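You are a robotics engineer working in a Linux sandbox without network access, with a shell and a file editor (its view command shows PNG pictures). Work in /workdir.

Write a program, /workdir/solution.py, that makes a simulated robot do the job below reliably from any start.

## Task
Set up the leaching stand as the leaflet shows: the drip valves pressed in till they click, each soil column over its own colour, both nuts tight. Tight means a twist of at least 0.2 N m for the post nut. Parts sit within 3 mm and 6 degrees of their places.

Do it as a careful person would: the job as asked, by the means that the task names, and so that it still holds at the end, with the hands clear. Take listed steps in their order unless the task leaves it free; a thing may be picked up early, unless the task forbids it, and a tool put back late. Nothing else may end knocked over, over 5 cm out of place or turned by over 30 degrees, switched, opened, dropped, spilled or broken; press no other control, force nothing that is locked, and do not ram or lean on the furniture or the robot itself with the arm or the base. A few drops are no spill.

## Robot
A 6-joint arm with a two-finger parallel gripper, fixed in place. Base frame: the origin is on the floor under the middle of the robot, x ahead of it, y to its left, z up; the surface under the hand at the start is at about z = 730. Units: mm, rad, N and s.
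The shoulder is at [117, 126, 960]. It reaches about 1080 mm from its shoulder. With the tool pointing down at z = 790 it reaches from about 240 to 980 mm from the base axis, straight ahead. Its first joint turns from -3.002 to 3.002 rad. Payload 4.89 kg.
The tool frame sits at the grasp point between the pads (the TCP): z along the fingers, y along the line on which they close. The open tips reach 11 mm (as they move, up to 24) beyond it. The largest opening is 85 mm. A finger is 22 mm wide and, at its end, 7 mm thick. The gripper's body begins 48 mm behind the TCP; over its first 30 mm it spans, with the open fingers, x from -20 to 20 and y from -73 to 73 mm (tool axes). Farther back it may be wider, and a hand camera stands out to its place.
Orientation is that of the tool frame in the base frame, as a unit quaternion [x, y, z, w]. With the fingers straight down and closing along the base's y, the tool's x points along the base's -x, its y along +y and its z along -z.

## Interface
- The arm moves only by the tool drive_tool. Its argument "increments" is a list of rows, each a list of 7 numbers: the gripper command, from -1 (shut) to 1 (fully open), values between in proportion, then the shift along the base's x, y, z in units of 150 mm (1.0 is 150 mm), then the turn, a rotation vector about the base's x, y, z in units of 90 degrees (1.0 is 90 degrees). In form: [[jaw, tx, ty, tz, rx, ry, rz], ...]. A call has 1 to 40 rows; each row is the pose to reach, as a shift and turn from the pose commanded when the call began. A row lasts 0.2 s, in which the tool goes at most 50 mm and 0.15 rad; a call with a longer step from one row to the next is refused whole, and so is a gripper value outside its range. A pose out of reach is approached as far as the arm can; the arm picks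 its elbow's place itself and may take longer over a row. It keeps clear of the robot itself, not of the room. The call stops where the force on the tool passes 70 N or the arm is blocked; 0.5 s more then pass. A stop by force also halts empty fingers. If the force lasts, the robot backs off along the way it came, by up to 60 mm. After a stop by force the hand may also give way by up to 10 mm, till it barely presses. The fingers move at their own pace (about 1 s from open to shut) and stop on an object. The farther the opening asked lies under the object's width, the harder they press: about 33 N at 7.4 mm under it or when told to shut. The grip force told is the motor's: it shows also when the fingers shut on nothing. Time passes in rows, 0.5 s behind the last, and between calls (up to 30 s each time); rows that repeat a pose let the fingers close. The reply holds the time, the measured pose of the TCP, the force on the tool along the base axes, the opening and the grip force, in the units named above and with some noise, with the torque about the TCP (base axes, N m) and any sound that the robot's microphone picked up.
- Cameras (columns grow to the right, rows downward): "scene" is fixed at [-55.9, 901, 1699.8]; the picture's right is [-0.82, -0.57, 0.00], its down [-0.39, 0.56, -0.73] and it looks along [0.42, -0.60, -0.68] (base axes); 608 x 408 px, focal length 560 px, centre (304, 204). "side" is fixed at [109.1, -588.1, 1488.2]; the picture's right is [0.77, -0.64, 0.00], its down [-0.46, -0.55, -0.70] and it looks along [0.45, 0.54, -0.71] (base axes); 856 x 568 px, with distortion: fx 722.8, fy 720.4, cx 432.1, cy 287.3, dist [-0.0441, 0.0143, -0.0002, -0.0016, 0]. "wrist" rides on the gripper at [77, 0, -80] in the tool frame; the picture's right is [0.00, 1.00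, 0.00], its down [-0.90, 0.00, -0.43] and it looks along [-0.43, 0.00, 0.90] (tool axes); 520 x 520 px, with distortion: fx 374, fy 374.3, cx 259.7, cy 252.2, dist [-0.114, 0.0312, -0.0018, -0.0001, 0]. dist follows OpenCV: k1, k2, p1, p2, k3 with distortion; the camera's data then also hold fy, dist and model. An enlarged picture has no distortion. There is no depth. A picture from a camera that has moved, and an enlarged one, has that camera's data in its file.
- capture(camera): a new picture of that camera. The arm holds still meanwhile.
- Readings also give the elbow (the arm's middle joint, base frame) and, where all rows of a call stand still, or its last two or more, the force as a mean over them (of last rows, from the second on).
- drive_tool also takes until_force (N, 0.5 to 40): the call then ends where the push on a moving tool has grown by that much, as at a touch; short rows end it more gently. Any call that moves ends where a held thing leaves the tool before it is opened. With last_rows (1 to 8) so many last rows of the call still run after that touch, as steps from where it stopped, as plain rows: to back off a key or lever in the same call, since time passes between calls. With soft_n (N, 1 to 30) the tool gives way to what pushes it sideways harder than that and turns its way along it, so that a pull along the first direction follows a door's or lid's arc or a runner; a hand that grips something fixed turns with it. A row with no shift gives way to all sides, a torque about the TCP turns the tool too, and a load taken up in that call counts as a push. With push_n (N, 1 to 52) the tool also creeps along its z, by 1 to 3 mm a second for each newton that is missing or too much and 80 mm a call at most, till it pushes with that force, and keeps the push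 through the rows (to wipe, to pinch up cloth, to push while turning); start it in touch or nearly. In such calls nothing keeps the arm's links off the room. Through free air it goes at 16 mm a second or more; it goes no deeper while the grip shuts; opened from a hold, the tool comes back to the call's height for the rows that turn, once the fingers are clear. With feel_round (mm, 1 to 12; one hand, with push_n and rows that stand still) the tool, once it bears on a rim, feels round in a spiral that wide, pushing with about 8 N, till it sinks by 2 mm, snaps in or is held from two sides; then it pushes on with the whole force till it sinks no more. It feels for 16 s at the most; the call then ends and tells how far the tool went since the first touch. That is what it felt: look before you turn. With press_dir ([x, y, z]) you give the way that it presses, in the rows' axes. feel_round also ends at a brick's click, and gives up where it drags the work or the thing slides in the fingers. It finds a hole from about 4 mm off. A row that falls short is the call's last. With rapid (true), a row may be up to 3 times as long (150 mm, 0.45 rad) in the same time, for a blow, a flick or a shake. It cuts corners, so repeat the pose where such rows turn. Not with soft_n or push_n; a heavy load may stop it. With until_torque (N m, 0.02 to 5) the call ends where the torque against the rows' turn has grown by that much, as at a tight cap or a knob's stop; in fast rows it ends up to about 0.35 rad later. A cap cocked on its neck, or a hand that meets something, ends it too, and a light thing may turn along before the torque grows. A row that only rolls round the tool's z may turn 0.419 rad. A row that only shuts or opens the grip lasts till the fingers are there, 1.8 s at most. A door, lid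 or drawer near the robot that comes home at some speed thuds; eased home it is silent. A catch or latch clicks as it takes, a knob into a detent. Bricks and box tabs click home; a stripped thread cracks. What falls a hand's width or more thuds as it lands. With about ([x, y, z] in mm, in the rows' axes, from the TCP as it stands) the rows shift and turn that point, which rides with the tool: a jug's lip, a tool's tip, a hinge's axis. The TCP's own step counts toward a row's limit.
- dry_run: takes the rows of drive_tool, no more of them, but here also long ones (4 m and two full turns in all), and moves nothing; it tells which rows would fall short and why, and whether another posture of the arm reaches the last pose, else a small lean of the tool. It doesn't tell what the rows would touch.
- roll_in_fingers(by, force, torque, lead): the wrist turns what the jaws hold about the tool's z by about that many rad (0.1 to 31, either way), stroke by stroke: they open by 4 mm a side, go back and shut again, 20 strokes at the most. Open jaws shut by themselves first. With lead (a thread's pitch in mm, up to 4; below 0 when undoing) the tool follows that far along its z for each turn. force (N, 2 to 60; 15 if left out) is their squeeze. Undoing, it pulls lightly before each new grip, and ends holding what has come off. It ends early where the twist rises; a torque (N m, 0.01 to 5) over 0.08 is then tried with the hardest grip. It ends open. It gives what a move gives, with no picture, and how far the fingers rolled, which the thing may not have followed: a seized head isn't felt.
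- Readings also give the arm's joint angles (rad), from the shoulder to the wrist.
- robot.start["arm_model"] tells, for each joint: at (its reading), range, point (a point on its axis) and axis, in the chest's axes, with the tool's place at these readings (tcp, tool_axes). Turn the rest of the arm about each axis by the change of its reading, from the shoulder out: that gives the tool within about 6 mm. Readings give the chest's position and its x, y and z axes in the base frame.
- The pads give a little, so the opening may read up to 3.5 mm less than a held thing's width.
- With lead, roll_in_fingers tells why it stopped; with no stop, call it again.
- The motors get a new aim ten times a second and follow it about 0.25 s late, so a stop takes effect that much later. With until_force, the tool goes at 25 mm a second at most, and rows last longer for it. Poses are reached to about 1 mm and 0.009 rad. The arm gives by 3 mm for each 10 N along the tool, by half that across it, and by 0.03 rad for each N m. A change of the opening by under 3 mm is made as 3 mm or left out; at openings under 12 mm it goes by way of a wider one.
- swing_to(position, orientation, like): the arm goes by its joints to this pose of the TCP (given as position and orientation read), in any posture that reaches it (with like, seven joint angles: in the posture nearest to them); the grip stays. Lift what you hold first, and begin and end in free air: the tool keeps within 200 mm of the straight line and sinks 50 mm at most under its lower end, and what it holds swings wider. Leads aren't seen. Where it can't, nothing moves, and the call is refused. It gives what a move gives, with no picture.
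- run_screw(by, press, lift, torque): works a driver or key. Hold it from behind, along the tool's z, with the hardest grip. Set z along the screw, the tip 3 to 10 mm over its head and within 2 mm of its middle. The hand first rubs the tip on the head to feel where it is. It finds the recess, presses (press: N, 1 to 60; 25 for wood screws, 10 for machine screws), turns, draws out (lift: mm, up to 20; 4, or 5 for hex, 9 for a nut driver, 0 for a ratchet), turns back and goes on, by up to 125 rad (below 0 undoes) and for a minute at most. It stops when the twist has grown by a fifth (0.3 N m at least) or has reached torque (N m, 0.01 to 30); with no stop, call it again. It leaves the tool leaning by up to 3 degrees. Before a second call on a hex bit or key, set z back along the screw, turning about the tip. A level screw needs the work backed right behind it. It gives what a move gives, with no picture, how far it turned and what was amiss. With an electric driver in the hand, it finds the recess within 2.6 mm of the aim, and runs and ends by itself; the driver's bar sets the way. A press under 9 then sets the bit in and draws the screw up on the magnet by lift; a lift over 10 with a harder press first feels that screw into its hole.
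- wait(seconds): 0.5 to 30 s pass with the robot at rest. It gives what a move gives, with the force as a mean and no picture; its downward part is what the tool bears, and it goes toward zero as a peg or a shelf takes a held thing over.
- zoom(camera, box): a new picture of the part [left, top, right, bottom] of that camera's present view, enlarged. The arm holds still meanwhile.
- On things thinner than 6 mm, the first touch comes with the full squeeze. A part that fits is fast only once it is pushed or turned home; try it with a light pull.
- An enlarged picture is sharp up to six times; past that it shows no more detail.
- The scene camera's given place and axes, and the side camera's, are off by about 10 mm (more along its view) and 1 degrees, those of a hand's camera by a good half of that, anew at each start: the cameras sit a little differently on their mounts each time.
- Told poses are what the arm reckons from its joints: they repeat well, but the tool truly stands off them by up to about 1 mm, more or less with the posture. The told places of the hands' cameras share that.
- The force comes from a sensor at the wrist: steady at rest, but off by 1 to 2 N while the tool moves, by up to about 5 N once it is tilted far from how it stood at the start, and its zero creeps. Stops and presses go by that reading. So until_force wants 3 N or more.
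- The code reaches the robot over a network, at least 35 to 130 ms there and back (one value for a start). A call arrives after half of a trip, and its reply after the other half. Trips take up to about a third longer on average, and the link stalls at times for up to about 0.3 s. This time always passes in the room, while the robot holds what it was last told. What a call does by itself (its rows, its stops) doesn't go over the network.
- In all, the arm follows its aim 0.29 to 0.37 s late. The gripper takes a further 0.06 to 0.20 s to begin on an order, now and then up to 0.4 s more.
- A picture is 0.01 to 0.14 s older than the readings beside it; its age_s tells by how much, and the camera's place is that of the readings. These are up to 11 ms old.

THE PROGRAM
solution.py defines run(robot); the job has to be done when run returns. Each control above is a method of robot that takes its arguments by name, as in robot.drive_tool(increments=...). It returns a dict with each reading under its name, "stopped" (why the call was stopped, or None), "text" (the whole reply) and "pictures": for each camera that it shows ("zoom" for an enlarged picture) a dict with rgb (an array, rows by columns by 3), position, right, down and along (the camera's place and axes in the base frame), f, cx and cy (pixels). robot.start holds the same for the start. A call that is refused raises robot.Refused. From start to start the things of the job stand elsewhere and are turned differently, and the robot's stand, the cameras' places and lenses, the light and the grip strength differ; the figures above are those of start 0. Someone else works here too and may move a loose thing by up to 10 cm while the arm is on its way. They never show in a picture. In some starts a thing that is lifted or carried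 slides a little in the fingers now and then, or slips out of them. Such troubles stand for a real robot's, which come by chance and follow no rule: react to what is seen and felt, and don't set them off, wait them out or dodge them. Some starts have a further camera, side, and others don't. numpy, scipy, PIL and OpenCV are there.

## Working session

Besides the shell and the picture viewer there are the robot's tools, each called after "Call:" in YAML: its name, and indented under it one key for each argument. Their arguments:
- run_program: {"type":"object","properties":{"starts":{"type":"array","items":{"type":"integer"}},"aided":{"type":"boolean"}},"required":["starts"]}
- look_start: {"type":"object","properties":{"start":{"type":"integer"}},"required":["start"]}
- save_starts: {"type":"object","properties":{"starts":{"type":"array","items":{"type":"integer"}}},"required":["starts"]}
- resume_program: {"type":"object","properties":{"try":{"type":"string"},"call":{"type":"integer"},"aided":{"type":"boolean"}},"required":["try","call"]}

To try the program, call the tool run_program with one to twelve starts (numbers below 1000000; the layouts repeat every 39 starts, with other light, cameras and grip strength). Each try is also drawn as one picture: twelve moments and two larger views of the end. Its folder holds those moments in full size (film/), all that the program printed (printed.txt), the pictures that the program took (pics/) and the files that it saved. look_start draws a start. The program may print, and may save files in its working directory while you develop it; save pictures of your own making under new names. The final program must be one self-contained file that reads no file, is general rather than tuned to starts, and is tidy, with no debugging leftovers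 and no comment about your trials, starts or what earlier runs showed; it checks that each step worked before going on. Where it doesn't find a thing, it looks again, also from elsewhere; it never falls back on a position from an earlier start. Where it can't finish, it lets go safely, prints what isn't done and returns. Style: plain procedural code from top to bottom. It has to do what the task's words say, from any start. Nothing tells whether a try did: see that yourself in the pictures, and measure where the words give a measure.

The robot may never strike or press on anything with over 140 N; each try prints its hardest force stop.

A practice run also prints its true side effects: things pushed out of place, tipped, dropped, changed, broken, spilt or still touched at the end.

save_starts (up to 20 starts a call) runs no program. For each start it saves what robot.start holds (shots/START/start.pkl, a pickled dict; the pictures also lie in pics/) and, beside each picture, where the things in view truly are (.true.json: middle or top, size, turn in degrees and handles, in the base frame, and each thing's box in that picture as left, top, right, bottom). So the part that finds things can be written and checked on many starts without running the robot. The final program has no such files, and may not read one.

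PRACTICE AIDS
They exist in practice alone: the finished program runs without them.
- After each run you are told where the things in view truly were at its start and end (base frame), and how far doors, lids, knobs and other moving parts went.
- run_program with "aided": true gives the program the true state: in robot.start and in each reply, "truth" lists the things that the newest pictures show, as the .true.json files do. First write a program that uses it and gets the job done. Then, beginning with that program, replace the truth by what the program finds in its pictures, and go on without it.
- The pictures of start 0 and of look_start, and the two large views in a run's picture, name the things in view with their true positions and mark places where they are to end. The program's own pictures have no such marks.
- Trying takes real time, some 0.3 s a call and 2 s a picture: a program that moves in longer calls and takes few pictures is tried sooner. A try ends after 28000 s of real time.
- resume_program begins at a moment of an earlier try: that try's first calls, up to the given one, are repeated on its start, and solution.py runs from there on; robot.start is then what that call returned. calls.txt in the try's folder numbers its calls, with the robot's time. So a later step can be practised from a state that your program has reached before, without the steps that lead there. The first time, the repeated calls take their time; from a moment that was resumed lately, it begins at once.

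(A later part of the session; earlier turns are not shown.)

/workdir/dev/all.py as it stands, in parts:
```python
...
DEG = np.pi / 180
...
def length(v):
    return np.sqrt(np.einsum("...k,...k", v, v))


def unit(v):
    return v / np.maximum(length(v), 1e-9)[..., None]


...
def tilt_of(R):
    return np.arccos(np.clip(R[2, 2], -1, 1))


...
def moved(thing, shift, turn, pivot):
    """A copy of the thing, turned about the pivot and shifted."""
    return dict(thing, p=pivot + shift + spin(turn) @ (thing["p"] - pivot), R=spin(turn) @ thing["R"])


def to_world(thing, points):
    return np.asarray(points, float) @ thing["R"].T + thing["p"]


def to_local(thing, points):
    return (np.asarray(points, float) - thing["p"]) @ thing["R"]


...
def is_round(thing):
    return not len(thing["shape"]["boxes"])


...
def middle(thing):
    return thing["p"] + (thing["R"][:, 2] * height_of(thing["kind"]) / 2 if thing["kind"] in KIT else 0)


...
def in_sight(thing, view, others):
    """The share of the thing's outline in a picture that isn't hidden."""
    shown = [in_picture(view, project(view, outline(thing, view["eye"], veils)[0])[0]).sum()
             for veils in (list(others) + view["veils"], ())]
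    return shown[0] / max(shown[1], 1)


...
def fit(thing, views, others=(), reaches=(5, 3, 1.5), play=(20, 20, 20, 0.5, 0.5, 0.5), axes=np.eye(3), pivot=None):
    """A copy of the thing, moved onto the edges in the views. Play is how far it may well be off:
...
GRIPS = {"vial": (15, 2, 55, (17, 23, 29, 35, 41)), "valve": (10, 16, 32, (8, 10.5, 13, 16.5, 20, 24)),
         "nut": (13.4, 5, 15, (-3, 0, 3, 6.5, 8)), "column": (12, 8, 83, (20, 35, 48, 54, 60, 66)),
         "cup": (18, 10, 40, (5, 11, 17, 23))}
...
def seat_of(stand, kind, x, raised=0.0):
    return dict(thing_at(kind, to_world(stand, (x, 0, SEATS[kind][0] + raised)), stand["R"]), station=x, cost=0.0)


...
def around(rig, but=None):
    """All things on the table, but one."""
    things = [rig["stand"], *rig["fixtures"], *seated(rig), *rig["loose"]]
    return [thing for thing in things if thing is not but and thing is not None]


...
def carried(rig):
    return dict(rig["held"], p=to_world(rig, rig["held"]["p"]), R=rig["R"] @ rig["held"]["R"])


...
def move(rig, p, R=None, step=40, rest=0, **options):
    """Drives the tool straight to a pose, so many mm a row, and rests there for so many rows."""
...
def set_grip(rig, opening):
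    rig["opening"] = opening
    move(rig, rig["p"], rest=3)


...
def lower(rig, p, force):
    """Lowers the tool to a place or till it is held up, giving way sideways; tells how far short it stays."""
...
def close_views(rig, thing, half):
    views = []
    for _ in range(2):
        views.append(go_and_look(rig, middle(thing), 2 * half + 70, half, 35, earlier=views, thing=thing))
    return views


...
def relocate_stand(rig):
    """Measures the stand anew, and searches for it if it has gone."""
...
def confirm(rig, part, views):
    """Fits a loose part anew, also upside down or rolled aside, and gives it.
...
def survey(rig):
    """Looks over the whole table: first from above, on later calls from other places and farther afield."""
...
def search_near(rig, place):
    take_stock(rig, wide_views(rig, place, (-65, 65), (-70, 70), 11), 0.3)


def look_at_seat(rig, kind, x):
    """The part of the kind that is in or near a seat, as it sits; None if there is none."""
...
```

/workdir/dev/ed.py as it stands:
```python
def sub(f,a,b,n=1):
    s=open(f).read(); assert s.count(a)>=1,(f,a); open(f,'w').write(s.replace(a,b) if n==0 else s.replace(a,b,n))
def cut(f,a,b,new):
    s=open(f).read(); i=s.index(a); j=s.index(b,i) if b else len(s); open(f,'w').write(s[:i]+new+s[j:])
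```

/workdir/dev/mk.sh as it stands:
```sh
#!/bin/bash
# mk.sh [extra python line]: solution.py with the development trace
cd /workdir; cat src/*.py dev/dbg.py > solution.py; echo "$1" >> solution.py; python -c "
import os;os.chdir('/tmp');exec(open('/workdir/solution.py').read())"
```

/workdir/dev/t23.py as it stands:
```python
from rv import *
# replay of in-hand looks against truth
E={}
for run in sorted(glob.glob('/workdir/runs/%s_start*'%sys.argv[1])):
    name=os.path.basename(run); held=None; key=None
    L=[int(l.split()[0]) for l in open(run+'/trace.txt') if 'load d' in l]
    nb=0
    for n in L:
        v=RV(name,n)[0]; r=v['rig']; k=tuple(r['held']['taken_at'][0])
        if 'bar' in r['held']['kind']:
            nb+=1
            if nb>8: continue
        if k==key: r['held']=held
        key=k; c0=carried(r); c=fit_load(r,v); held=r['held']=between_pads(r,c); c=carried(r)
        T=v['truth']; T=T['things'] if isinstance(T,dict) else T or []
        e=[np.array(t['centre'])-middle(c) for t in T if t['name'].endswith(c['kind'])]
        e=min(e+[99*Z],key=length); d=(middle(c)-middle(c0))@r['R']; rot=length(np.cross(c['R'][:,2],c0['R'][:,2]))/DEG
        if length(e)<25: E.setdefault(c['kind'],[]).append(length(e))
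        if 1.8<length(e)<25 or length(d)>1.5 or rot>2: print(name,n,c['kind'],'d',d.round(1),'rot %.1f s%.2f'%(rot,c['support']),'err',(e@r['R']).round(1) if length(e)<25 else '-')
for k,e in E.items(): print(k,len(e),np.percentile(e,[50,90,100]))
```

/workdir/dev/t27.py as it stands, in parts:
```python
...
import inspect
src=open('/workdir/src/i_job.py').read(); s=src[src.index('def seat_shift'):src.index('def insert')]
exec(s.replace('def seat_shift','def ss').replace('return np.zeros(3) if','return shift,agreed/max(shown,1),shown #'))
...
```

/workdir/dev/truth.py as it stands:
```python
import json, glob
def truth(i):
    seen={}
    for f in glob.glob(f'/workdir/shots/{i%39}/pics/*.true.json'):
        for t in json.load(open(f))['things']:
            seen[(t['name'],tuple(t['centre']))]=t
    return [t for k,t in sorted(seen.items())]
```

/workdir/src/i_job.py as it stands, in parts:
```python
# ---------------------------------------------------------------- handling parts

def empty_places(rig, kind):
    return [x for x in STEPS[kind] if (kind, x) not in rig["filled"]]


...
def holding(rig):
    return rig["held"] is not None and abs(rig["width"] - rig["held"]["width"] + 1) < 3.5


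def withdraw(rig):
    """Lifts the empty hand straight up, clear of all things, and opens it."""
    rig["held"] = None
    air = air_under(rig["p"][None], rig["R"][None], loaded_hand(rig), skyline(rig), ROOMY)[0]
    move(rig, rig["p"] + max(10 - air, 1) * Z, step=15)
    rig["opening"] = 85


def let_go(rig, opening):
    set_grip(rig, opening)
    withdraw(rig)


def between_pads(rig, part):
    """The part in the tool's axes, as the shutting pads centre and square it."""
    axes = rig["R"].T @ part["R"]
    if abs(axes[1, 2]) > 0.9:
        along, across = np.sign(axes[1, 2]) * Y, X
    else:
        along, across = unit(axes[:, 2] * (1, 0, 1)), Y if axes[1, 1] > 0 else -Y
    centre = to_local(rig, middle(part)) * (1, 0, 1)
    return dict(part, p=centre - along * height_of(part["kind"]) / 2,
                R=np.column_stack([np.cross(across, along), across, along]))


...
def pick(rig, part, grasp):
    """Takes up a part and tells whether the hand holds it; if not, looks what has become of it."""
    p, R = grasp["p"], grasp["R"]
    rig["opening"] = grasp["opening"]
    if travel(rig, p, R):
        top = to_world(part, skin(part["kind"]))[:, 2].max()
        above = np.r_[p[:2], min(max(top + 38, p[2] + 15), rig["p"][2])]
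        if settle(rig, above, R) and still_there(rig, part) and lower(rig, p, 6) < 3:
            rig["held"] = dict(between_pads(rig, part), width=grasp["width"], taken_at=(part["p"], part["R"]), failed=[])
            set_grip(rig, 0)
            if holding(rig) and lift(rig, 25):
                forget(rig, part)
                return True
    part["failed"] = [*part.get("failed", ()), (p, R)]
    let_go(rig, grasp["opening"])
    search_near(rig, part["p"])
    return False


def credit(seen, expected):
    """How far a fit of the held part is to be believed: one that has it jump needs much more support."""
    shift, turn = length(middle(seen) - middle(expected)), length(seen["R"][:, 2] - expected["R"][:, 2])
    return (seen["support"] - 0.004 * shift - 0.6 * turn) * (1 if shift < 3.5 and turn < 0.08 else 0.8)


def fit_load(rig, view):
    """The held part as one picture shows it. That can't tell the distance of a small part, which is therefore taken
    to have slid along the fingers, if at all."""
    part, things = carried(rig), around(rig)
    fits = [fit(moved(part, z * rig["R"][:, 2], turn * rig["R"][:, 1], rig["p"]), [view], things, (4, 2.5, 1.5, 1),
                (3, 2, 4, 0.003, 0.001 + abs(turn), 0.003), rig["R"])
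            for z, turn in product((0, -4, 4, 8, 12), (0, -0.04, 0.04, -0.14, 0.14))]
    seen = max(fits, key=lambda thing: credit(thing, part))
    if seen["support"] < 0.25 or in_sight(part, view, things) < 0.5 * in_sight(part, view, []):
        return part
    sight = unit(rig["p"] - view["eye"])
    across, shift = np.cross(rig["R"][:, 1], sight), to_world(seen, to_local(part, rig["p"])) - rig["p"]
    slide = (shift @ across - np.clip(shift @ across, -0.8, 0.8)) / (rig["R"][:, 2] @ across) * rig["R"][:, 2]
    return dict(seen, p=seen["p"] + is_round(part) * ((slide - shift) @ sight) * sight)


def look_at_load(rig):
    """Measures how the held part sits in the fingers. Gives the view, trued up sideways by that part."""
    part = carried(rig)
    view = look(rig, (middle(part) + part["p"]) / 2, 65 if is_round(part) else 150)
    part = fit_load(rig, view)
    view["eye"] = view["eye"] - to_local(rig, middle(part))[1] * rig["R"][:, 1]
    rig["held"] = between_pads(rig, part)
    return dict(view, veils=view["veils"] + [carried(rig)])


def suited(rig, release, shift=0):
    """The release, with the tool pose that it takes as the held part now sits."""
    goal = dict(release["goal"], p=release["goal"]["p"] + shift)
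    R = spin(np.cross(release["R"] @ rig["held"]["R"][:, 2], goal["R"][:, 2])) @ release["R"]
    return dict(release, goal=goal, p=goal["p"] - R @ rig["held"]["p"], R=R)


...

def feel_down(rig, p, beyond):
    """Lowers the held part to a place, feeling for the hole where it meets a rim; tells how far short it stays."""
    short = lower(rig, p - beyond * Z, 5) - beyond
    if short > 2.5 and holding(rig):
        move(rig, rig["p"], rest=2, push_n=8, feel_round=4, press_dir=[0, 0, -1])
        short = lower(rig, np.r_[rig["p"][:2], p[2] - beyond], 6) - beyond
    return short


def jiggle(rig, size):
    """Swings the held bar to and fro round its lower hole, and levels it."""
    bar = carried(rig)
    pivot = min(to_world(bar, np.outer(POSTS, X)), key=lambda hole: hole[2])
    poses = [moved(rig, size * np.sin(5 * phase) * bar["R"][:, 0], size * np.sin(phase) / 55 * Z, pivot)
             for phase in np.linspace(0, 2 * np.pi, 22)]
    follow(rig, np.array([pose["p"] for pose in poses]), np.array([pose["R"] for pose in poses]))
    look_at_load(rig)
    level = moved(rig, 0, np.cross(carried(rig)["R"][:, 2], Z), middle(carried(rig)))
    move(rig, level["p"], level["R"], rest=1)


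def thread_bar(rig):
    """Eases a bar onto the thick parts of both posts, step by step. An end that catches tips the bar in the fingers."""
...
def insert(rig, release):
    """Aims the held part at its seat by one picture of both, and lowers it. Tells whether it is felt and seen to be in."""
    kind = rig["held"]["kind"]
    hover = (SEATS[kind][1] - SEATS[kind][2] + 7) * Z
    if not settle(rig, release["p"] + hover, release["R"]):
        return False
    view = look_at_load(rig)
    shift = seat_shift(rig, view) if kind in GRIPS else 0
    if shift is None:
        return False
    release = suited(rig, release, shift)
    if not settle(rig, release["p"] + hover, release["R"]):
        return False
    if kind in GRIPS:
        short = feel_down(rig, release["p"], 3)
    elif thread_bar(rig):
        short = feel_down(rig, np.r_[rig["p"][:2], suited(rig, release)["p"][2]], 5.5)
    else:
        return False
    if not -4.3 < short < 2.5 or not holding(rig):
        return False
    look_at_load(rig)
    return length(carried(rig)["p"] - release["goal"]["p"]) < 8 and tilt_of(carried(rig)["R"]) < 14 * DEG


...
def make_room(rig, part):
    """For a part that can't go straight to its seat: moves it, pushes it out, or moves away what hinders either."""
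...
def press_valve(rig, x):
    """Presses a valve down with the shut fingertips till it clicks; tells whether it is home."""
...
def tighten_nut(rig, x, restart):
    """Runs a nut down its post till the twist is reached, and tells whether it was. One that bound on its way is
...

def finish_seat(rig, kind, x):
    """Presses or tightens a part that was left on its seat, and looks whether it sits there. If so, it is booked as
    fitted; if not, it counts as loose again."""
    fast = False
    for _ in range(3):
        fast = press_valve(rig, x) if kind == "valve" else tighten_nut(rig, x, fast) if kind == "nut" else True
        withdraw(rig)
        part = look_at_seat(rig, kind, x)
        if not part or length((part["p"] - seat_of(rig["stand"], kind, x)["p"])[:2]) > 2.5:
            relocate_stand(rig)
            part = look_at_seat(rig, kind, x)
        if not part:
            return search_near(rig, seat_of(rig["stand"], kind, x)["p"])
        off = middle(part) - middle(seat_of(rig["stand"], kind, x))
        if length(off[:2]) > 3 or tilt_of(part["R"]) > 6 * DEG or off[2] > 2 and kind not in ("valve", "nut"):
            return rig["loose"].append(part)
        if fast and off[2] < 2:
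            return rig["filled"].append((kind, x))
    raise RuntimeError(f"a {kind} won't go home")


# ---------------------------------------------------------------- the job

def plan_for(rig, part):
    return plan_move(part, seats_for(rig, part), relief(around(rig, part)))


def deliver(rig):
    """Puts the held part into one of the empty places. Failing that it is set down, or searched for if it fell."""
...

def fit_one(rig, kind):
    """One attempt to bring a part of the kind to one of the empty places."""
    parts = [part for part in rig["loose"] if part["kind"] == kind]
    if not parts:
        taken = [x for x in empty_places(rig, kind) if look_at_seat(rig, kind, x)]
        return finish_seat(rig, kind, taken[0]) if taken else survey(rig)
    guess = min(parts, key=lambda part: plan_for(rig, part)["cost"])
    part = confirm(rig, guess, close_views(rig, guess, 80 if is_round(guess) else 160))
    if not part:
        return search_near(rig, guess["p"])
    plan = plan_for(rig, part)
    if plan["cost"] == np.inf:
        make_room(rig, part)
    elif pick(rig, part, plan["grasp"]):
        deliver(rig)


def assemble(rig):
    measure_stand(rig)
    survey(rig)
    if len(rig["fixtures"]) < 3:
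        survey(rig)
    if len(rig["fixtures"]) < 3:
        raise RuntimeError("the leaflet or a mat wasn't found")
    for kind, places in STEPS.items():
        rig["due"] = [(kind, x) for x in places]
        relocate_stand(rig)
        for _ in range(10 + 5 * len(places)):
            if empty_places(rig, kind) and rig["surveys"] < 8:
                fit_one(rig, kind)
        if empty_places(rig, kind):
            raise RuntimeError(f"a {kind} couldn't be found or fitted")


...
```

```bash
cd /workdir; python - <<'EOF'
exec(open('dev/ed.py').read())
f='src/i_job.py'
cut(f,'def let_go','def between_pads','''def let_go(rig, opening):
    """Eases the grip first, so that a part under strain isn't flung."""
    set_grip(rig, min(rig["width"] + 3.5, opening))
    set_grip(rig, opening)
    withdraw(rig)


''')
sub(f,'''            rig["held"] = dict(between_pads(rig, part), width=grasp["width"], taken_at=(part["p"], part["R"]), failed=[])
''','''            rig["held"] = dict(between_pads(rig, part), width=grasp["width"], taken_at=(part["p"], part["R"]),
                               down=-R[2], failed=[])
''')
cut(f,'def fit_load','def look_at_load','''def fit_load(rig, view):
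    """The held part as one picture shows it. That tells the distance of a small part poorly, which is therefore taken
    to have slid downward, if at all, at some time between the grasp and now."""
    part, things = carried(rig), around(rig)
    downs = np.array([rig["R"] @ part["down"], -Z])
    fits = [fit(moved(part, slide * unit(downs.sum(0)), turn * rig["R"][:, 1], rig["p"]), [view], things,
                (4, 2.5, 1.5, 1), (3, 2, 4, 0.003, 0.001 + abs(turn), 0.003), rig["R"])
            for slide, turn in product((0, -4, 4, 8, 13, 19), (0, -0.04, 0.04, -0.14, 0.14))]
    seen = max(fits, key=lambda thing: credit(thing, part))
    if seen["support"] < 0.25 or in_sight(part, view, things) < 0.5 * in_sight(part, view, []):
        return part
    sight = unit(rig["p"] - view["eye"])
    across, shift = np.cross(rig["R"][:, 1], sight), to_world(seen, to_local(part, rig["p"])) - rig["p"]
    depths = (shift @ across - np.clip(shift @ across, -0.8, 0.8)) * (downs @ sight) / (downs @ across)
    depth = np.clip(shift @ sight, depths.min(), depths.max())
    return dict(seen, p=seen["p"] + is_round(part) * (depth - shift @ sight) * sight)


''')
cut(f,'def feel_down','def jiggle','''def feel_down(rig, p, beyond):
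    """Lowers the held part to a place, feeling for the hole where it meets a rim; tells whether it got there.
    A valve goes stiffly for the last 6 mm, and stands by itself from there on."""
    stiff = 6 if rig["held"]["kind"] == "valve" else 0
    short = lower(rig, p - beyond * Z, 5) - beyond
    if short > max(stiff + 1, 2.5) and holding(rig):
        move(rig, rig["p"], rest=2, push_n=8, feel_round=4, press_dir=[0, 0, -1])
    if short > 2.5:
        short = lower(rig, np.r_[rig["p"][:2], p[2] - beyond], 12 if stiff else 6) - beyond
    return holding(rig) and -4.3 < short < max(stiff, 2.5)


''')
cut(f,'''    if kind in GRIPS:
        short = feel_down''','''    look_at_load(rig)
    return length''','''    if kind in GRIPS:
        down = feel_down(rig, release["p"], 3)
    else:
        down = thread_bar(rig) and feel_down(rig, np.r_[rig["p"][:2], suited(rig, release)["p"][2]], 5.5)
    if not down:
        return False
''')
sub('dev/rv.py',"        return d\n","        if 'taken_at' in d and 'down' not in d and abs(d['p']).max()<200: d['down']=d['R']@d['taken_at'][1].T@-Z\n        return d\n")
EOF
cat dev/lib.py | head -20; cd dev; time python t23.py 030
```

```text
import glob,pickle,sys,time,os
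sys.path.insert(0,'/workdir/dev')
from truth import truth
exec(compile(''.join(open(f).read() for f in sorted(glob.glob('/workdir/src/*.py'))),'/workdir/dev/all.py','exec'))
open('/workdir/dev/all.py','w').write(''.join(open(f).read() for f in sorted(glob.glob('/workdir/src/*.py'))))
np.set_printoptions(precision=2,suppress=True,linewidth=170)
def overlay(view,things,s=1,others=(),g=0.7,crop=None,size=480):
    im=(255*(view['rgb'][:,:,::-1]/255.)**g).astype(np.uint8)
    o=np.zeros(2)
    if crop is not None:
        c,d=project(view,crop[0]); h=crop[1]*view['f']/d; s=size/(2*h); o=c-h
        im=cv2.warpAffine(im,np.array([[s,0,-o[0]*s],[0,s,-o[1]*s]]),(size,size),flags=cv2.INTER_CUBIC)
    else:
        im=cv2.warpAffine(im,np.array([[s,0,0],[0,s,0.]]),(int(im.shape[1]*s),int(im.shape[0]*s)),flags=cv2.INTER_CUBIC)
    for t in things:
        P,_=outline(t,view['eye'],[x for x in others if x is not t]+view['veils'])
        for u in (project(view,P)[0]-o)*s:
            if abs(u).max()<5000: cv2.circle(im,(int(u[0]*16),int(u[1]*16)),12,(255,0,255),-1,cv2.LINE_AA,4)
    return im
def tile(ims,cols,out='/workdir/pics/m.png'):
030_start41 741 nut d [ 0.6  0.  -0.2] rot 2.3 s0.75 err -
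030_start41 748 nut d [ 0.4  0.  -0.8] rot 2.8 s0.73 err -
030_start42 264 vial d [ 0.1 -0.   0.1] rot 0.0 s0.72 err [ 1.9 -0.2 -0.5]
030_start42 664 valve d [ 1.4 -0.  -0.8] rot 3.1 s0.67 err -
030_start45 464 valve d [ 1.3 -0.   1.2] rot 0.9 s0.69 err -
030_start45 544 valve d [ 0.6  0.  -0.1] rot 2.1 s0.70 err -
030_start45 760 nut d [ 0.9 -0.  -0.2] rot 2.8 s0.67 err -
030_start45 773 nut d [ 0.6  0.  -0.5] rot 2.8 s0.68 err -
030_start45 812 nut d [-0.8  0.   0.2] rot 2.6 s0.75 err -
030_start45 1147 cup d [ 0.4  0.  -0.2] rot 2.5 s0.69 err [ 0.5 -0.5 -0.3]
030_start45 1257 cup d [0.5 0.  2.8] rot 0.0 s0.68 err [-0.4  0.3  0.1]
030_start46 349 valve bar d [-0.4  0.   3.6] rot 0.1 s0.85 err [ 0.3 -0.   0.1]
030_start46 404 valve d [ 1.1 -0.  -0.3] rot 3.5 s0.62 err -
030_start46 666 valve d [-2.   0.  -1.8] rot 2.6 s0.46 err [-0.8  0.8  5.4]
030_start46 777 valve d [ 20.6  -0.  -19. ] rot 0.0 s0.62 err -
030_start46 1059 nut d [ 1.  -0.   0.3] rot 2.2 s0.71 err -
030_start46 1215 column d [ 0.3  0.  10.9] rot 0.4 s0.62 err [-0.4  0.3 -0.8]
030_start46 1294 column d [-5.8  0.  21.5] rot 1.1 s0.57 err [ 0.1 -0.5  0.3]
030_start46 1326 column d [4.  0.  0.1] rot 4.3 s0.67 err [-2.1  0.   1.8]
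030_start46 1328 column d [0. 0. 0.] rot 0.0 s0.71 err [-1.8  0.2  1.6]
030_start46 1344 column d [-1.6  0.  -0.3] rot 1.5 s0.69 err [-0.1 -0.2  0.5]
030_start46 1379 column d [-2.   0.  -0.5] rot 1.7 s0.68 err [ 1.   0.3 -0.3]
030_start47 244 vial d [1.  0.  0.2] rot 2.4 s0.65 err [-0.7 -0.1 -0.7]
030_start47 249 vial d [ 1.1 -0.   0.4] rot 2.1 s0.63 err [-1.8  0.1 -0.9]
030_start47 261 vial d [0.1 0.  0.1] rot 0.0 s0.63 err [-1.8 -0.3 -0.8]
030_start47 329 vial d [-1.1 -0.  -0.4] rot 2.5 s0.68 err [1.8 0.3 1. ]
030_start49 157 vial d [0.2 0.  0.2] rot 0.0 s0.53 err [-1.6  0.3 -1.1]
030_start49 219 vial d [ 0. -0.  0.] rot 0.0 s0.56 err [-1.8  0.6  0.3]
030_start49 602 valve d [0.9 0.  0.3] rot 1.7 s0.66 err [-1.7  0.6  0.4]
030_start49 605 valve d [-0.2 -0.  -0.2] rot 0.0 s0.66 err [-1.6  0.8  0.2]
030_start49 839 column d [0.3 0.  0.2] rot 0.0 s0.71 err [-1.8  0.4  0.2]
030_start49 1110 cup d [0.2 0.  0.1] rot 0.1 s0.62 err [-1.8  0.2  0.5]
030_start62 226 vial d [-0.1 -0.  -0.2] rot 0.2 s0.68 err [ 0.8 -1.5 -0.8]
030_start62 237 vial d [ 0.1 -0.   0.1] rot 0.1 s0.58 err [ 0.6 -1.6 -1.1]
030_start62 509 valve d [ 0.4  0.  -1.7] rot 1.8 s0.68 err -
030_start62 791 nut d [ 0.4  0.  -0.4] rot 2.2 s0.72 err -
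030_start62 1037 column d [-1.8  0.  -0. ] rot 0.3 s0.74 err [ 2.4 -0.4 -0.6]
030_start62 1043 column d [-0.1  0.  -0.1] rot 0.0 s0.76 err [ 1.9 -0.1 -0.3]
030_start62 1052 column d [-0.2 -0.  -0.1] rot 0.0 s0.64 err [ 1.9  0.3 -0.7]
030_start62 1221 cup d [-0.2  0.  -0.2] rot 0.0 s0.76 err [ 1.3  1.4 -0.1]
030_start62 1231 cup d [0.1 0.  0.1] rot 0.0 s0.76 err [ 1.   1.5 -0.2]
030_start63 180 vial d [0.5 0.  0.5] rot 0.0 s0.50 err [-1.6  0.3  0.8]
030_start63 219 vial d [0.7 0.  0.5] rot 0.5 s0.47 err [-1.8 -0.   1.4]
030_start63 289 vial d [0.8 0.  0.3] rot 1.5 s0.58 err [-2.2  0.7  0.9]
030_start63 295 vial d [0.5 0.  0.4] rot 0.0 s0.54 err [-1.8  0.1  0.9]
030_start63 303 vial d [0.1 0.  0.1] rot 0.0 s0.56 err [-2.   0.3  0.4]
030_start63 347 valve bar d [ 1.5  0.  -0.4] rot 0.0 s0.83 err [-0.4 -0.6 -0.2]
030_start63 468 valve d [0.6 0.  1.7] rot 0.0 s0.55 err -
030_start63 665 valve d [0.6 0.  0.5] rot 0.0 s0.41 err [-1.5  0.1  1.5]
030_start63 764 guide bar d [ 0.7 -0.   3.8] rot 0.2 s0.60 err [-0.9 -0.4  0.4]
030_start63 942 column d [ 1.4  0.  -0. ] rot 2.0 s0.52 err [-2.2 -0.7  0.1]
030_start63 981 column d [1.7 0.  0.3] rot 2.0 s0.54 err [-2.6  0.   0.2]
030_start63 1047 column d [-0.4 -0.  -0.3] rot 0.5 s0.59 err [-1.8 -0.5 -0.9]
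030_start63 1062 column d [-1.7 -0.  -1.3] rot 2.0 s0.58 err [-0.3  0.5  1. ]
vial 112 [1.05 1.86 2.52]
valve bar 54 [0.63 0.96 1.55]
valve 45 [0.98 1.69 5.54]
guide bar 16 [0.62 0.99 1.13]
column 109 [0.84 1.7  2.71]
cup 99 [0.78 1.47 1.94]
real	6m1.922s
user	6m0.794s
sys	0m1.076s
```

```bash
cd /workdir; python - <<'EOF'
exec(open('dev/ed.py').read())
f='src/i_job.py'
sub(f,"* (downs @ sight) / (downs @ across)","* np.clip(downs @ sight / (downs @ across), -3, 3)")
cut(f,'def finish_seat','# ------','''def finish_seat(rig, kind, x):
    """Presses or tightens a part that was left on its seat, and looks whether it sits there. If so, it is booked as
    fitted; if not, it counts as loose again."""
    fast = False
    for _ in range(3):
        fast = press_valve(rig, x) if kind == "valve" else tighten_nut(rig, x, fast) if kind == "nut" else True
        withdraw(rig)
        part = look_at_seat(rig, kind, x)
        if not part or length((part["p"] - seat_of(rig["stand"], kind, x)["p"])[:2]) > 2.5:
            relocate_stand(rig)
            part = look_at_seat(rig, kind, x)
        seat = seat_of(rig["stand"], kind, x)
        if not part:
            search_near(rig, seat["p"])
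            return
        off = middle(part) - middle(seat)
        if length(off[:2]) > 3 or tilt_of(part["R"]) > 6 * DEG or off[2] > 2 and kind not in ("valve", "nut"):
            rig["loose"].append(part)
            return
        if fast and off[2] < 2:
            rig["filled"].append((kind, x))
            return
    raise RuntimeError(f"a {kind} won't go home")


''')
cut(f,'def fit_one','def assemble','''def recover(rig, kind):
    """For a kind of which no loose part is known: finishes one that is found in a seat, or searches the table."""
    taken = [x for x in empty_places(rig, kind) if look_at_seat(rig, kind, x)]
    if taken:
        finish_seat(rig, kind, taken[0])
    else:
        survey(rig)


def fit_one(rig, kind):
    """One attempt to bring a part of the kind to one of the empty places."""
    parts = [part for part in rig["loose"] if part["kind"] == kind]
    if not parts:
        recover(rig, kind)
        return
    guess = min(parts, key=lambda part: plan_for(rig, part)["cost"])
    part = confirm(rig, guess, close_views(rig, guess, 80 if is_round(guess) else 160))
    if not part:
        search_near(rig, guess["p"])
        return
    plan = plan_for(rig, part)
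    if plan["cost"] == np.inf:
        make_room(rig, part)
    elif pick(rig, part, plan["grasp"]):
        deliver(rig)


''')
EOF
dev/mk.sh; cat src/d_search.py; du -sh runs; df -h /workdir | tail -1
```

```text
# ---------------------------------------------------------------- search for things in pictures

HUES = {"red": (36, 13, 0.3), "orange": (62, 9, 0.45), "yellow": (82, 10, 0.45),
        "green": (155, 35, 0.15), "blue": (246, 20, 0.3), "slate": (235, 45, 0.04)}
PLANES = [*range(8), *HUES, "sleeve", "dark"]
CELL, TILE, PLAN = 2.0, 18, 400
GROUNDS = ("stand", "holder mat", "rail mat")
ON_TABLE = (20, 20, 0.01, 1e-5, 1e-5, 0.2)


def tint_masks(view, tones):
    """Where the given tones of a view show each tint."""
    red, yellow = tones[..., 1] - view["white"][1], tones[..., 2] - view["white"][2]
    hue, strength = np.arctan2(yellow, red) / DEG % 360, np.hypot(red, yellow)
    masks = {tint: (np.abs(hue - mid) < play) & (strength > least) for tint, (mid, play, least) in HUES.items()}
    masks["sleeve"] = np.any([masks[colour] for colour in COLOURS], axis=0)
    masks["dark"] = (tones[..., 0] < view["white"][0] - 0.6) & (strength < 0.13)
    return masks


def tint_shares(thing, views):
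    """For each tint, how often the thing's coloured spots show it; under None, how often they show their own."""
    spots, tints = to_world(thing, thing["shape"]["spots"]), thing["shape"]["tints"]
    counts, total = dict.fromkeys([None, *PLANES[8:]], 0.0), 1e-6
    for view in views if tints else ():
        pixels = project(view, spots)[0]
        inside = in_picture(view, pixels)
        masks = tint_masks(view, sample(view["tones"], pixels))
        masks[None] = np.array([masks[tint][k] for k, tint in enumerate(tints)])
        counts = {tint: counts[tint] + masks[tint][inside].sum() for tint in counts}
        total += inside.sum()
    return {tint: count / total for tint, count in counts.items()}


def explain(view, known):
    """A copy of the view with masks of the pixels that are off the known things' edges, and that these don't cover."""
    unexplained, uncovered = np.ones((2, *view["rgb"].shape[:2]), np.uint8)
    for thing in list(known) + view["veils"]:
        points, tangents = outline(thing, view["eye"])
        strokes = project(view, np.stack([points - 2.5 * tangents, points + 2.5 * tangents], 1))[0]
        cv2.polylines(unexplained, strokes.clip(-9000, 9000).round().astype(np.int32), False, 0, 4)
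        pieces = [lattice(box, 400) for box in thing["shape"]["boxes"] if thing["kind"] not in GROUNDS]
        pieces += [np.vstack([circle(x, y, r, z, 6)[0] for z in ends]) for x, y, r, *ends in thing["shape"]["rods"]]
        for piece in pieces:
            hull = cv2.convexHull(project(view, to_world(thing, piece))[0].clip(-9000, 9000).astype(np.int32))
            cv2.fillConvexPoly(uncovered, hull, 0)
            if is_round(thing) or thing["kind"] in ("leaflet", "fingers"):
                cv2.fillConvexPoly(unexplained, hull, 0)
    return dict(view, unexplained=unexplained, uncovered=uncovered)


def without_long_edges(view):
    """A copy of an explained view in which straight edges, longer than any round part, count as explained too."""
    lines = cv2.createLineSegmentDetector(cv2.LSD_REFINE_NONE).detect((40 * view["tones"][..., 0]).astype(np.uint8))[0]
    ends = np.reshape([] if lines is None else lines, (-1, 2, 2))
    long = length(ends[:, 0] - ends[:, 1]) > 90 * view["f"] / length(aim_of(view, TABLE) - view["eye"])
    return dict(view, unexplained=cv2.polylines(view["unexplained"].copy(), ends[long].astype(np.int32), False, 0, 8))


def evidence(view):
    """Planes that speak for or against an edge in each of eight directions, and each tint, at each pixel.
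    They are silent where known things explain the picture."""
    tones = view["tones"]
    gx, gy = cv2.Sobel(tones, -1, 1, 0, scale=0.125), cv2.Sobel(tones, -1, 0, 1, scale=0.125)
    ones = np.ones(3, np.float32)
    along, aslant = (cv2.GaussianBlur(part @ ones, (0, 0), 1.6) for part in (gy * gy - gx * gx, -2 * gx * gy))
    power = np.hypot(along, aslant) + 1e-12
    clean = np.maximum(np.sqrt(power) - 0.6 * view["grain"], 0)
    strength = view["unexplained"] * clean / (clean + view["grain"])
    planes = [cv2.dilate(strength * np.maximum((along * cos + aslant * sin) / power, 0) ** 2, np.ones((5, 5)))
              for cos, sin, _ in circle(0, 0, 1, 0, np.pi / 8)[0][::2].tolist()]
    planes = [planes[k] - 0.5 * planes[k - 4] + 0.1 for k in range(8)]
    planes += [cv2.blur(mask.astype(np.float32), (3, 3)) for mask in tint_masks(view, tones).values()]
    weight = view["unexplained"] * np.where(view["uncovered"], 100, 35).astype(np.float32)
    return [(plane - 0.3) * weight for plane in planes]


def from_above(view, planes, corner, cell, size):
    """The planes laid onto a level grid that begins at the corner; its rows run along y, its columns along x."""
    lens = np.array([[view["f"], 0, view["centre"][0]], [0, view["f"], view["centre"][1]], [0, 0, 1]])
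    warp = lens @ view["axes"].T @ np.column_stack([cell * X, cell * Y, corner - view["eye"]])
    return np.array([cv2.warpPerspective(plane, warp, tuple(size), flags=cv2.WARP_INVERSE_MAP | cv2.INTER_LINEAR)
                     for plane in planes])


def ground_seen(views, z):
    """The corner of the area that the views look at, at height z, and its size."""
    aims = np.array([aim_of(view, z) for view in views])
    return aims.min(0) - (230, 230, 0), np.ptp(aims, axis=0)[:2] + 460


def direction_planes(steps):
    return np.round(np.arctan2(steps[..., 1], steps[..., 0]) / (np.pi / 8)).astype(int) % 8


def guess_flat(kind, views, rest, count):
    """Likely poses of a thing that rests at the given height, by the pattern of its main face."""
    shape = SHAPES[kind]
    lean = LEAFLET_LEAN if kind == "leaflet" else np.eye(3)
    points, tangents, spots = (shape[key] @ lean.T for key in ("points", "tangents", "spots"))
    face = spots[0, 2] if len(spots) else shape["boxes"][0, 2, 1]
    on_face = np.flatnonzero(np.abs(points[:, 2] - face) < 8)
    on_face = on_face[::max(1, len(on_face) // 90)]
    pivot = points[on_face].mean(0) * (1, 1, 0)
    points, tangents = np.vstack([points[on_face], spots]) - pivot, tangents[on_face]
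    cell = 3.0
    rim = int(length(points[:, :2]).max() / cell) + 2
    corner, extent = ground_seen(views, rest + face)
    columns, rows = (extent / cell).astype(int)
    total, seen = 0, 0.5
    for view in views:
        planes = evidence(view)
        aim = aim_of(view, rest + face)
        order = direction_planes(project(view, aim + circle(0, 0, 1, 0, np.pi / 8)[0][:8])[0] - project(view, aim)[0])
        layers = [planes[k] for k in order] + planes[8:] + [np.ones_like(planes[0])]
        plan = from_above(view, layers, corner - (rim * cell, rim * cell, 0), cell, (columns + 2 * rim, rows + 2 * rim))
        total, seen = total + plan[:-1], seen + plan[-1]
    fused = np.array([(plane + cv2.dilate(plane, np.ones((3, 3)))) / 2 for plane in total / seen]).astype(np.int16)
    guesses = []
    for yaw in np.arange(0, 180 if "bar" in kind else 360, 2.5) * DEG:
        turn = spin(yaw * Z)
        layers = [*direction_planes(tangents @ turn.T), *map(PLANES.index, shape["tints"])]
        score = np.zeros((rows, columns), np.int16)
        for layer, (u, v, _) in zip(layers, np.round(points @ turn.T / cell).astype(int) + rim):
            score += fused[layer, v:v + rows, u:u + columns]
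        for _ in range(2):
            v, u = np.unravel_index(score.argmax(), score.shape)
            guesses.append((score[v, u], corner + (u * cell, v * cell, -face) - turn @ pivot, turn @ lean))
            score[max(v - 15, 0):v + 15, max(u - 15, 0):u + 15] = -9999
    return best_guesses(kind, guesses, count, 0)


def best_guesses(kind, guesses, count, axis, known=()):
    """The best guesses that aren't inside known things, and differ in place or in the direction of the given axis."""
    kept = []
    for score, p, R in sorted(guesses, key=lambda guess: -guess[0]):
        thing = dict(thing_at(kind, p, R), score=score)
        near = [other for other in kept if length(middle(other) - middle(thing)) < 22]
        alike = any(other["R"][:, axis] @ R[:, axis] > 0.85 and abs(other["p"][2] - p[2]) < 6 for other in near)
        if len(near) < 4 and not alike and standoff(thing, neighbours(known, thing, 40), 0) > -5:
            kept.append(thing)
        if len(kept) == count:
            break
    return kept


@lru_cache(None)
def stencils(kind):
    """A round part's outline about its middle, as points and tangents, seen from 0 to 180 degrees off its axis."""
    part = thing_at(kind, -Z * height_of(kind) / 2)
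    outlines = [outline(part, spin(aspect * DEG * Y) @ Z * 380) for aspect in range(0, 181, 5)]
    return np.array([np.array(both)[:, np.linspace(0, len(both[0]) - 1, 48).astype(int)] for both in outlines])


@lru_cache(None)
def rest_poses(kind):
    """Axes in which a round part may stand, lie or lean, and the height of its middle in each."""
    tilts = {"cup": (48, 90), "nut": (25, 48, 90), "valve": (65, 90, 112), "vial": (68, 90), "column": (70, 90)}[kind]
    axes = [Z, -Z] + [spin(yaw * DEG * Z) @ spin(tilt * DEG * Y) @ Z for tilt in tilts
                      for yaw in range(0, 360, 12 if tilt == 90 and kind != "nut" else 24)]
    heights = [axis[2] * height_of(kind) / 2 - lowest(thing_at(kind, 0 * Z, axes_along(axis))) for axis in axes]
    return np.array(axes), np.array(heights)


def tile_scores(kind, view, plan, origin, centre):
    """The evidence for a round part in each of its rest poses, at each cell of the tile round the centre."""
    axes, heights = rest_poses(kind)
    towards = unit(view["eye"] - centre - 20 * Z + 0.01 * X)
    cosine = axes @ towards
    across = unit(towards - axes * cosine[:, None])
    frames = np.stack([across, np.cross(axes, across), axes], 1)
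    stencil = stencils(kind)[np.round(np.arccos(cosine.clip(-1, 1)) / (5 * DEG)).astype(int)]
    middles = (centre + np.outer(heights, Z))[:, None]
    points = stencil[:, 0] @ frames + middles
    layers = direction_planes(project(view, points + stencil[:, 1] @ frames)[0] - project(view, points)[0])
    shape = SHAPES[kind]
    points = np.hstack([points, (shape["spots"] - Z * height_of(kind) / 2) @ frames + middles])
    layers = np.hstack([layers, np.tile([*map(PLANES.index, shape["tints"])], (len(axes), 1)).astype(int)])
    rays = points - view["eye"]
    cells = (view["eye"] + rays * (origin[2] - view["eye"][2]) / rays[..., 2:] - origin) / CELL - TILE // 2
    cells = np.round(cells).astype(int).clip(0, PLAN - TILE)
    return sliding_window_view(plan, (TILE, TILE), (1, 2))[layers, cells[..., 1], cells[..., 0]].sum(1, dtype=np.int16)


def floors_near(known, place, reach):
    """Heights of the level tops, the table's included, on which something may rest near the place."""
    heights, covered = [], TABLE - 1
    for thing in known:
        if not is_round(thing) and tilt_of(thing["R"]) < 0.2:
            box = thing["shape"]["boxes"][0]
            outside = (np.abs(to_local(thing, place)) - box[:, 1])[:2].max()
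            top = thing["p"][2] + box[2, 1]
            heights += [top] * int(outside < reach)
            covered = max(covered, top - 1) if outside < -reach else covered
    return [height for height in heights + [TABLE] if height > covered]


def guess_round(kind, views, plans, known, count):
    """Likely poses of round parts of a kind, from each view's plan of evidence."""
    corner, extent = ground_seen(views, TABLE + 20)
    axes, heights = rest_poses(kind)
    telltale = sorted(set(map(PLANES.index, SHAPES[kind]["tints"]))) or list(range(8))
    guesses = []
    reach = 30 if kind == "column" else TILE
    centres = corner + [(x, y, 0) for x, y in product(*(np.arange(0, size, CELL * TILE) for size in extent))]
    in_view = [in_picture(view, project(view, centres)[0], 8) for view in views]
    for k, centre in enumerate(centres):
        showing, lively = [], 0
        for view, (plan, origin), shown in zip(views, plans, in_view):
            if shown[k]:
                u, v = ((centre - origin)[:2] / CELL).astype(int).clip(reach, PLAN - reach)
                showing.append((view, plan, origin))
                lively += (plan[telltale, v - reach:v + reach, u - reach:u + reach] > 20).sum() > 12 * len(telltale)
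        for floor in floors_near(known, centre, 24) if lively > 0.3 * len(showing) else ():
            centre[2] = floor
            scores = sum(tile_scores(kind, *entry, centre) for entry in showing) / (len(showing) + 0.7)
            for pose in np.argsort(-scores.max((1, 2)))[:4]:
                v, u = np.unravel_index(scores[pose].argmax(), (TILE, TILE))
                place = centre + ((u - TILE // 2) * CELL, (v - TILE // 2) * CELL, heights[pose])
                if scores[pose, v, u] > 0:
                    guesses.append((scores[pose, v, u], place - axes[pose] * height_of(kind) / 2, axes_along(axes[pose])))
    return best_guesses(kind, guesses, count, 2, known)


def plan_of(view):
    origin = aim_of(view, TABLE + 28) - (PLAN * CELL / 2, PLAN * CELL / 2, 0)
    return from_above(view, evidence(view), origin, CELL, (PLAN, PLAN)).astype(np.int8), origin


def neighbours(known, thing, reach):
    return [other for other in known if other is not thing and distance_to(other, middle(thing)) < reach]


def showing(views, thing, border=0):
    return [view for view in views if not is_round(thing) or in_picture(view, project(view, middle(thing))[0], border)]


def coverage(thing, views):
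    """The share of the thing that two pictures show; what only one shows counts by half."""
    points = to_world(thing, thing["shape"]["points"])
    return np.mean(np.minimum(sum(in_picture(view, project(view, points)[0]) / 2 for view in views), 1))


def standoff(part, known, floor=TABLE):
    """The least distance of a part from the table and other things; below zero where it would be inside them."""
    points = to_world(part, np.vstack([skin(part["kind"]), Z * height_of(part["kind"]) / 2]))
    return min([points[:, 2].min() - floor] + [distance_to(other, points).min() for other in known])


def judge(guess, views, known):
    """The guess fitted to the views, with its merit: how well its outline, tints and rest agree with them."""
    views = showing(views, guess)
    if guess["kind"] not in KIT:
        thing = fit(guess, views, known, (9, 5, 3, 1.5), ON_TABLE)
        return dict(thing, merit=thing["support"] * coverage(thing, views))
    others = neighbours(known, guess, 70 if is_round(guess) else 170)
    thing = fit(guess, views, others, (6, 3.5) if is_round(guess) else (9, 5), (20, 20, 0.05, 0.002, 0.002, 0.5))
    thing = fit(thing, views, others, (2.5, 1.5) if tilt_of(guess["R"]) < 0.05 and is_round(guess) else (5, 3, 1.5))
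    if is_round(thing) and tilt_of(thing["R"]) < 6 * DEG:
        thing = fit(dict(thing, R=np.eye(3)), views, others, (2.5, 1.5), (5, 5, 5, 1e-4, 1e-4, 1e-4))
    shares = tint_shares(thing, views)
    if thing["kind"] == "column":
        thing["colour"] = max(COLOURS, key=shares.get)
    expected = 0.15 if thing["kind"] == "valve" and abs(thing["R"][2, 2]) > 0.9 else 0.6
    tinted = min(1.0, 0.2 + shares[None] / expected) if thing["shape"]["tints"] else 1.0
    resting = np.clip(1.3 - abs(standoff(thing, others)) / 6, 0.3, 1)
    likely = 0.3 if length(thing["p"][:2]) > 1150 else 0.75 if thing["R"][2, 2] < -0.8 else 1.0
    return dict(thing, merit=thing["support"] * tinted * resting * likely * coverage(thing, views))


def accept(guesses, views, known, wanted, least):
    """Fits the guesses and gives the best ones that have a place of their own, as many of each kind as wanted."""
    taken = []
    for thing in sorted((judge(guess, views, known) for guess in guesses), key=lambda thing: -thing["merit"]):
        room = sum(other["kind"] == thing["kind"] for other in taken) < wanted[thing["kind"]]
        apart = all(length(middle(thing) - middle(other)) > 13 for other in taken) and standoff(thing, taken, 0) > -5
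        if room and apart and thing["merit"] > least:
            taken.append(thing)
    return taken


def find_bars(views, known, wanted, least):
    views = [explain(view, known) for view in views]
    rests = (12,) if least > 0.4 else (0, 25, 45, 70, 105)
    guesses = [guess for kind in wanted for rest in rests for guess in guess_flat(kind, views, TABLE + rest, 4)]
    return accept(guesses, views, known, wanted, least)


def find_rounds(views, known, wanted, least):
    views = [without_long_edges(explain(view, known)) for view in views]
    plans, spare = [plan_of(view) for view in views], 16 if least > 0.35 else 40
    guesses = [guess for kind in wanted for guess in guess_round(kind, views, plans, known, spare + 3 * wanted[kind])]
    return accept(guesses, views, known, wanted, least)


def find_parts(views, known, wanted, lowest_merit):
    """Searches the views for so many parts of each kind: the plain ones first, then the rest in what these leave."""
    found, bars, rounds = [], ("valve bar", "guide bar"), ("column", "valve", "cup", "nut", "vial")
    for kinds, least in ((bars, 0.5), (rounds[:3], 0.42), (bars, 0.35), (rounds, 0.38), (rounds, 0.3), (rounds, 0.2)):
        short = {kind: wanted.get(kind, 0) - sum(part["kind"] == kind for part in found) for kind in kinds}
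        short = {kind: count for kind, count in short.items() if count > 0}
        if short and least >= lowest_merit:
            found += (find_bars if kinds is bars else find_rounds)(views, known + found, short, least)
    return found


6.5G	runs
/dev/vda        252G  9.0G   73G  12% /
```

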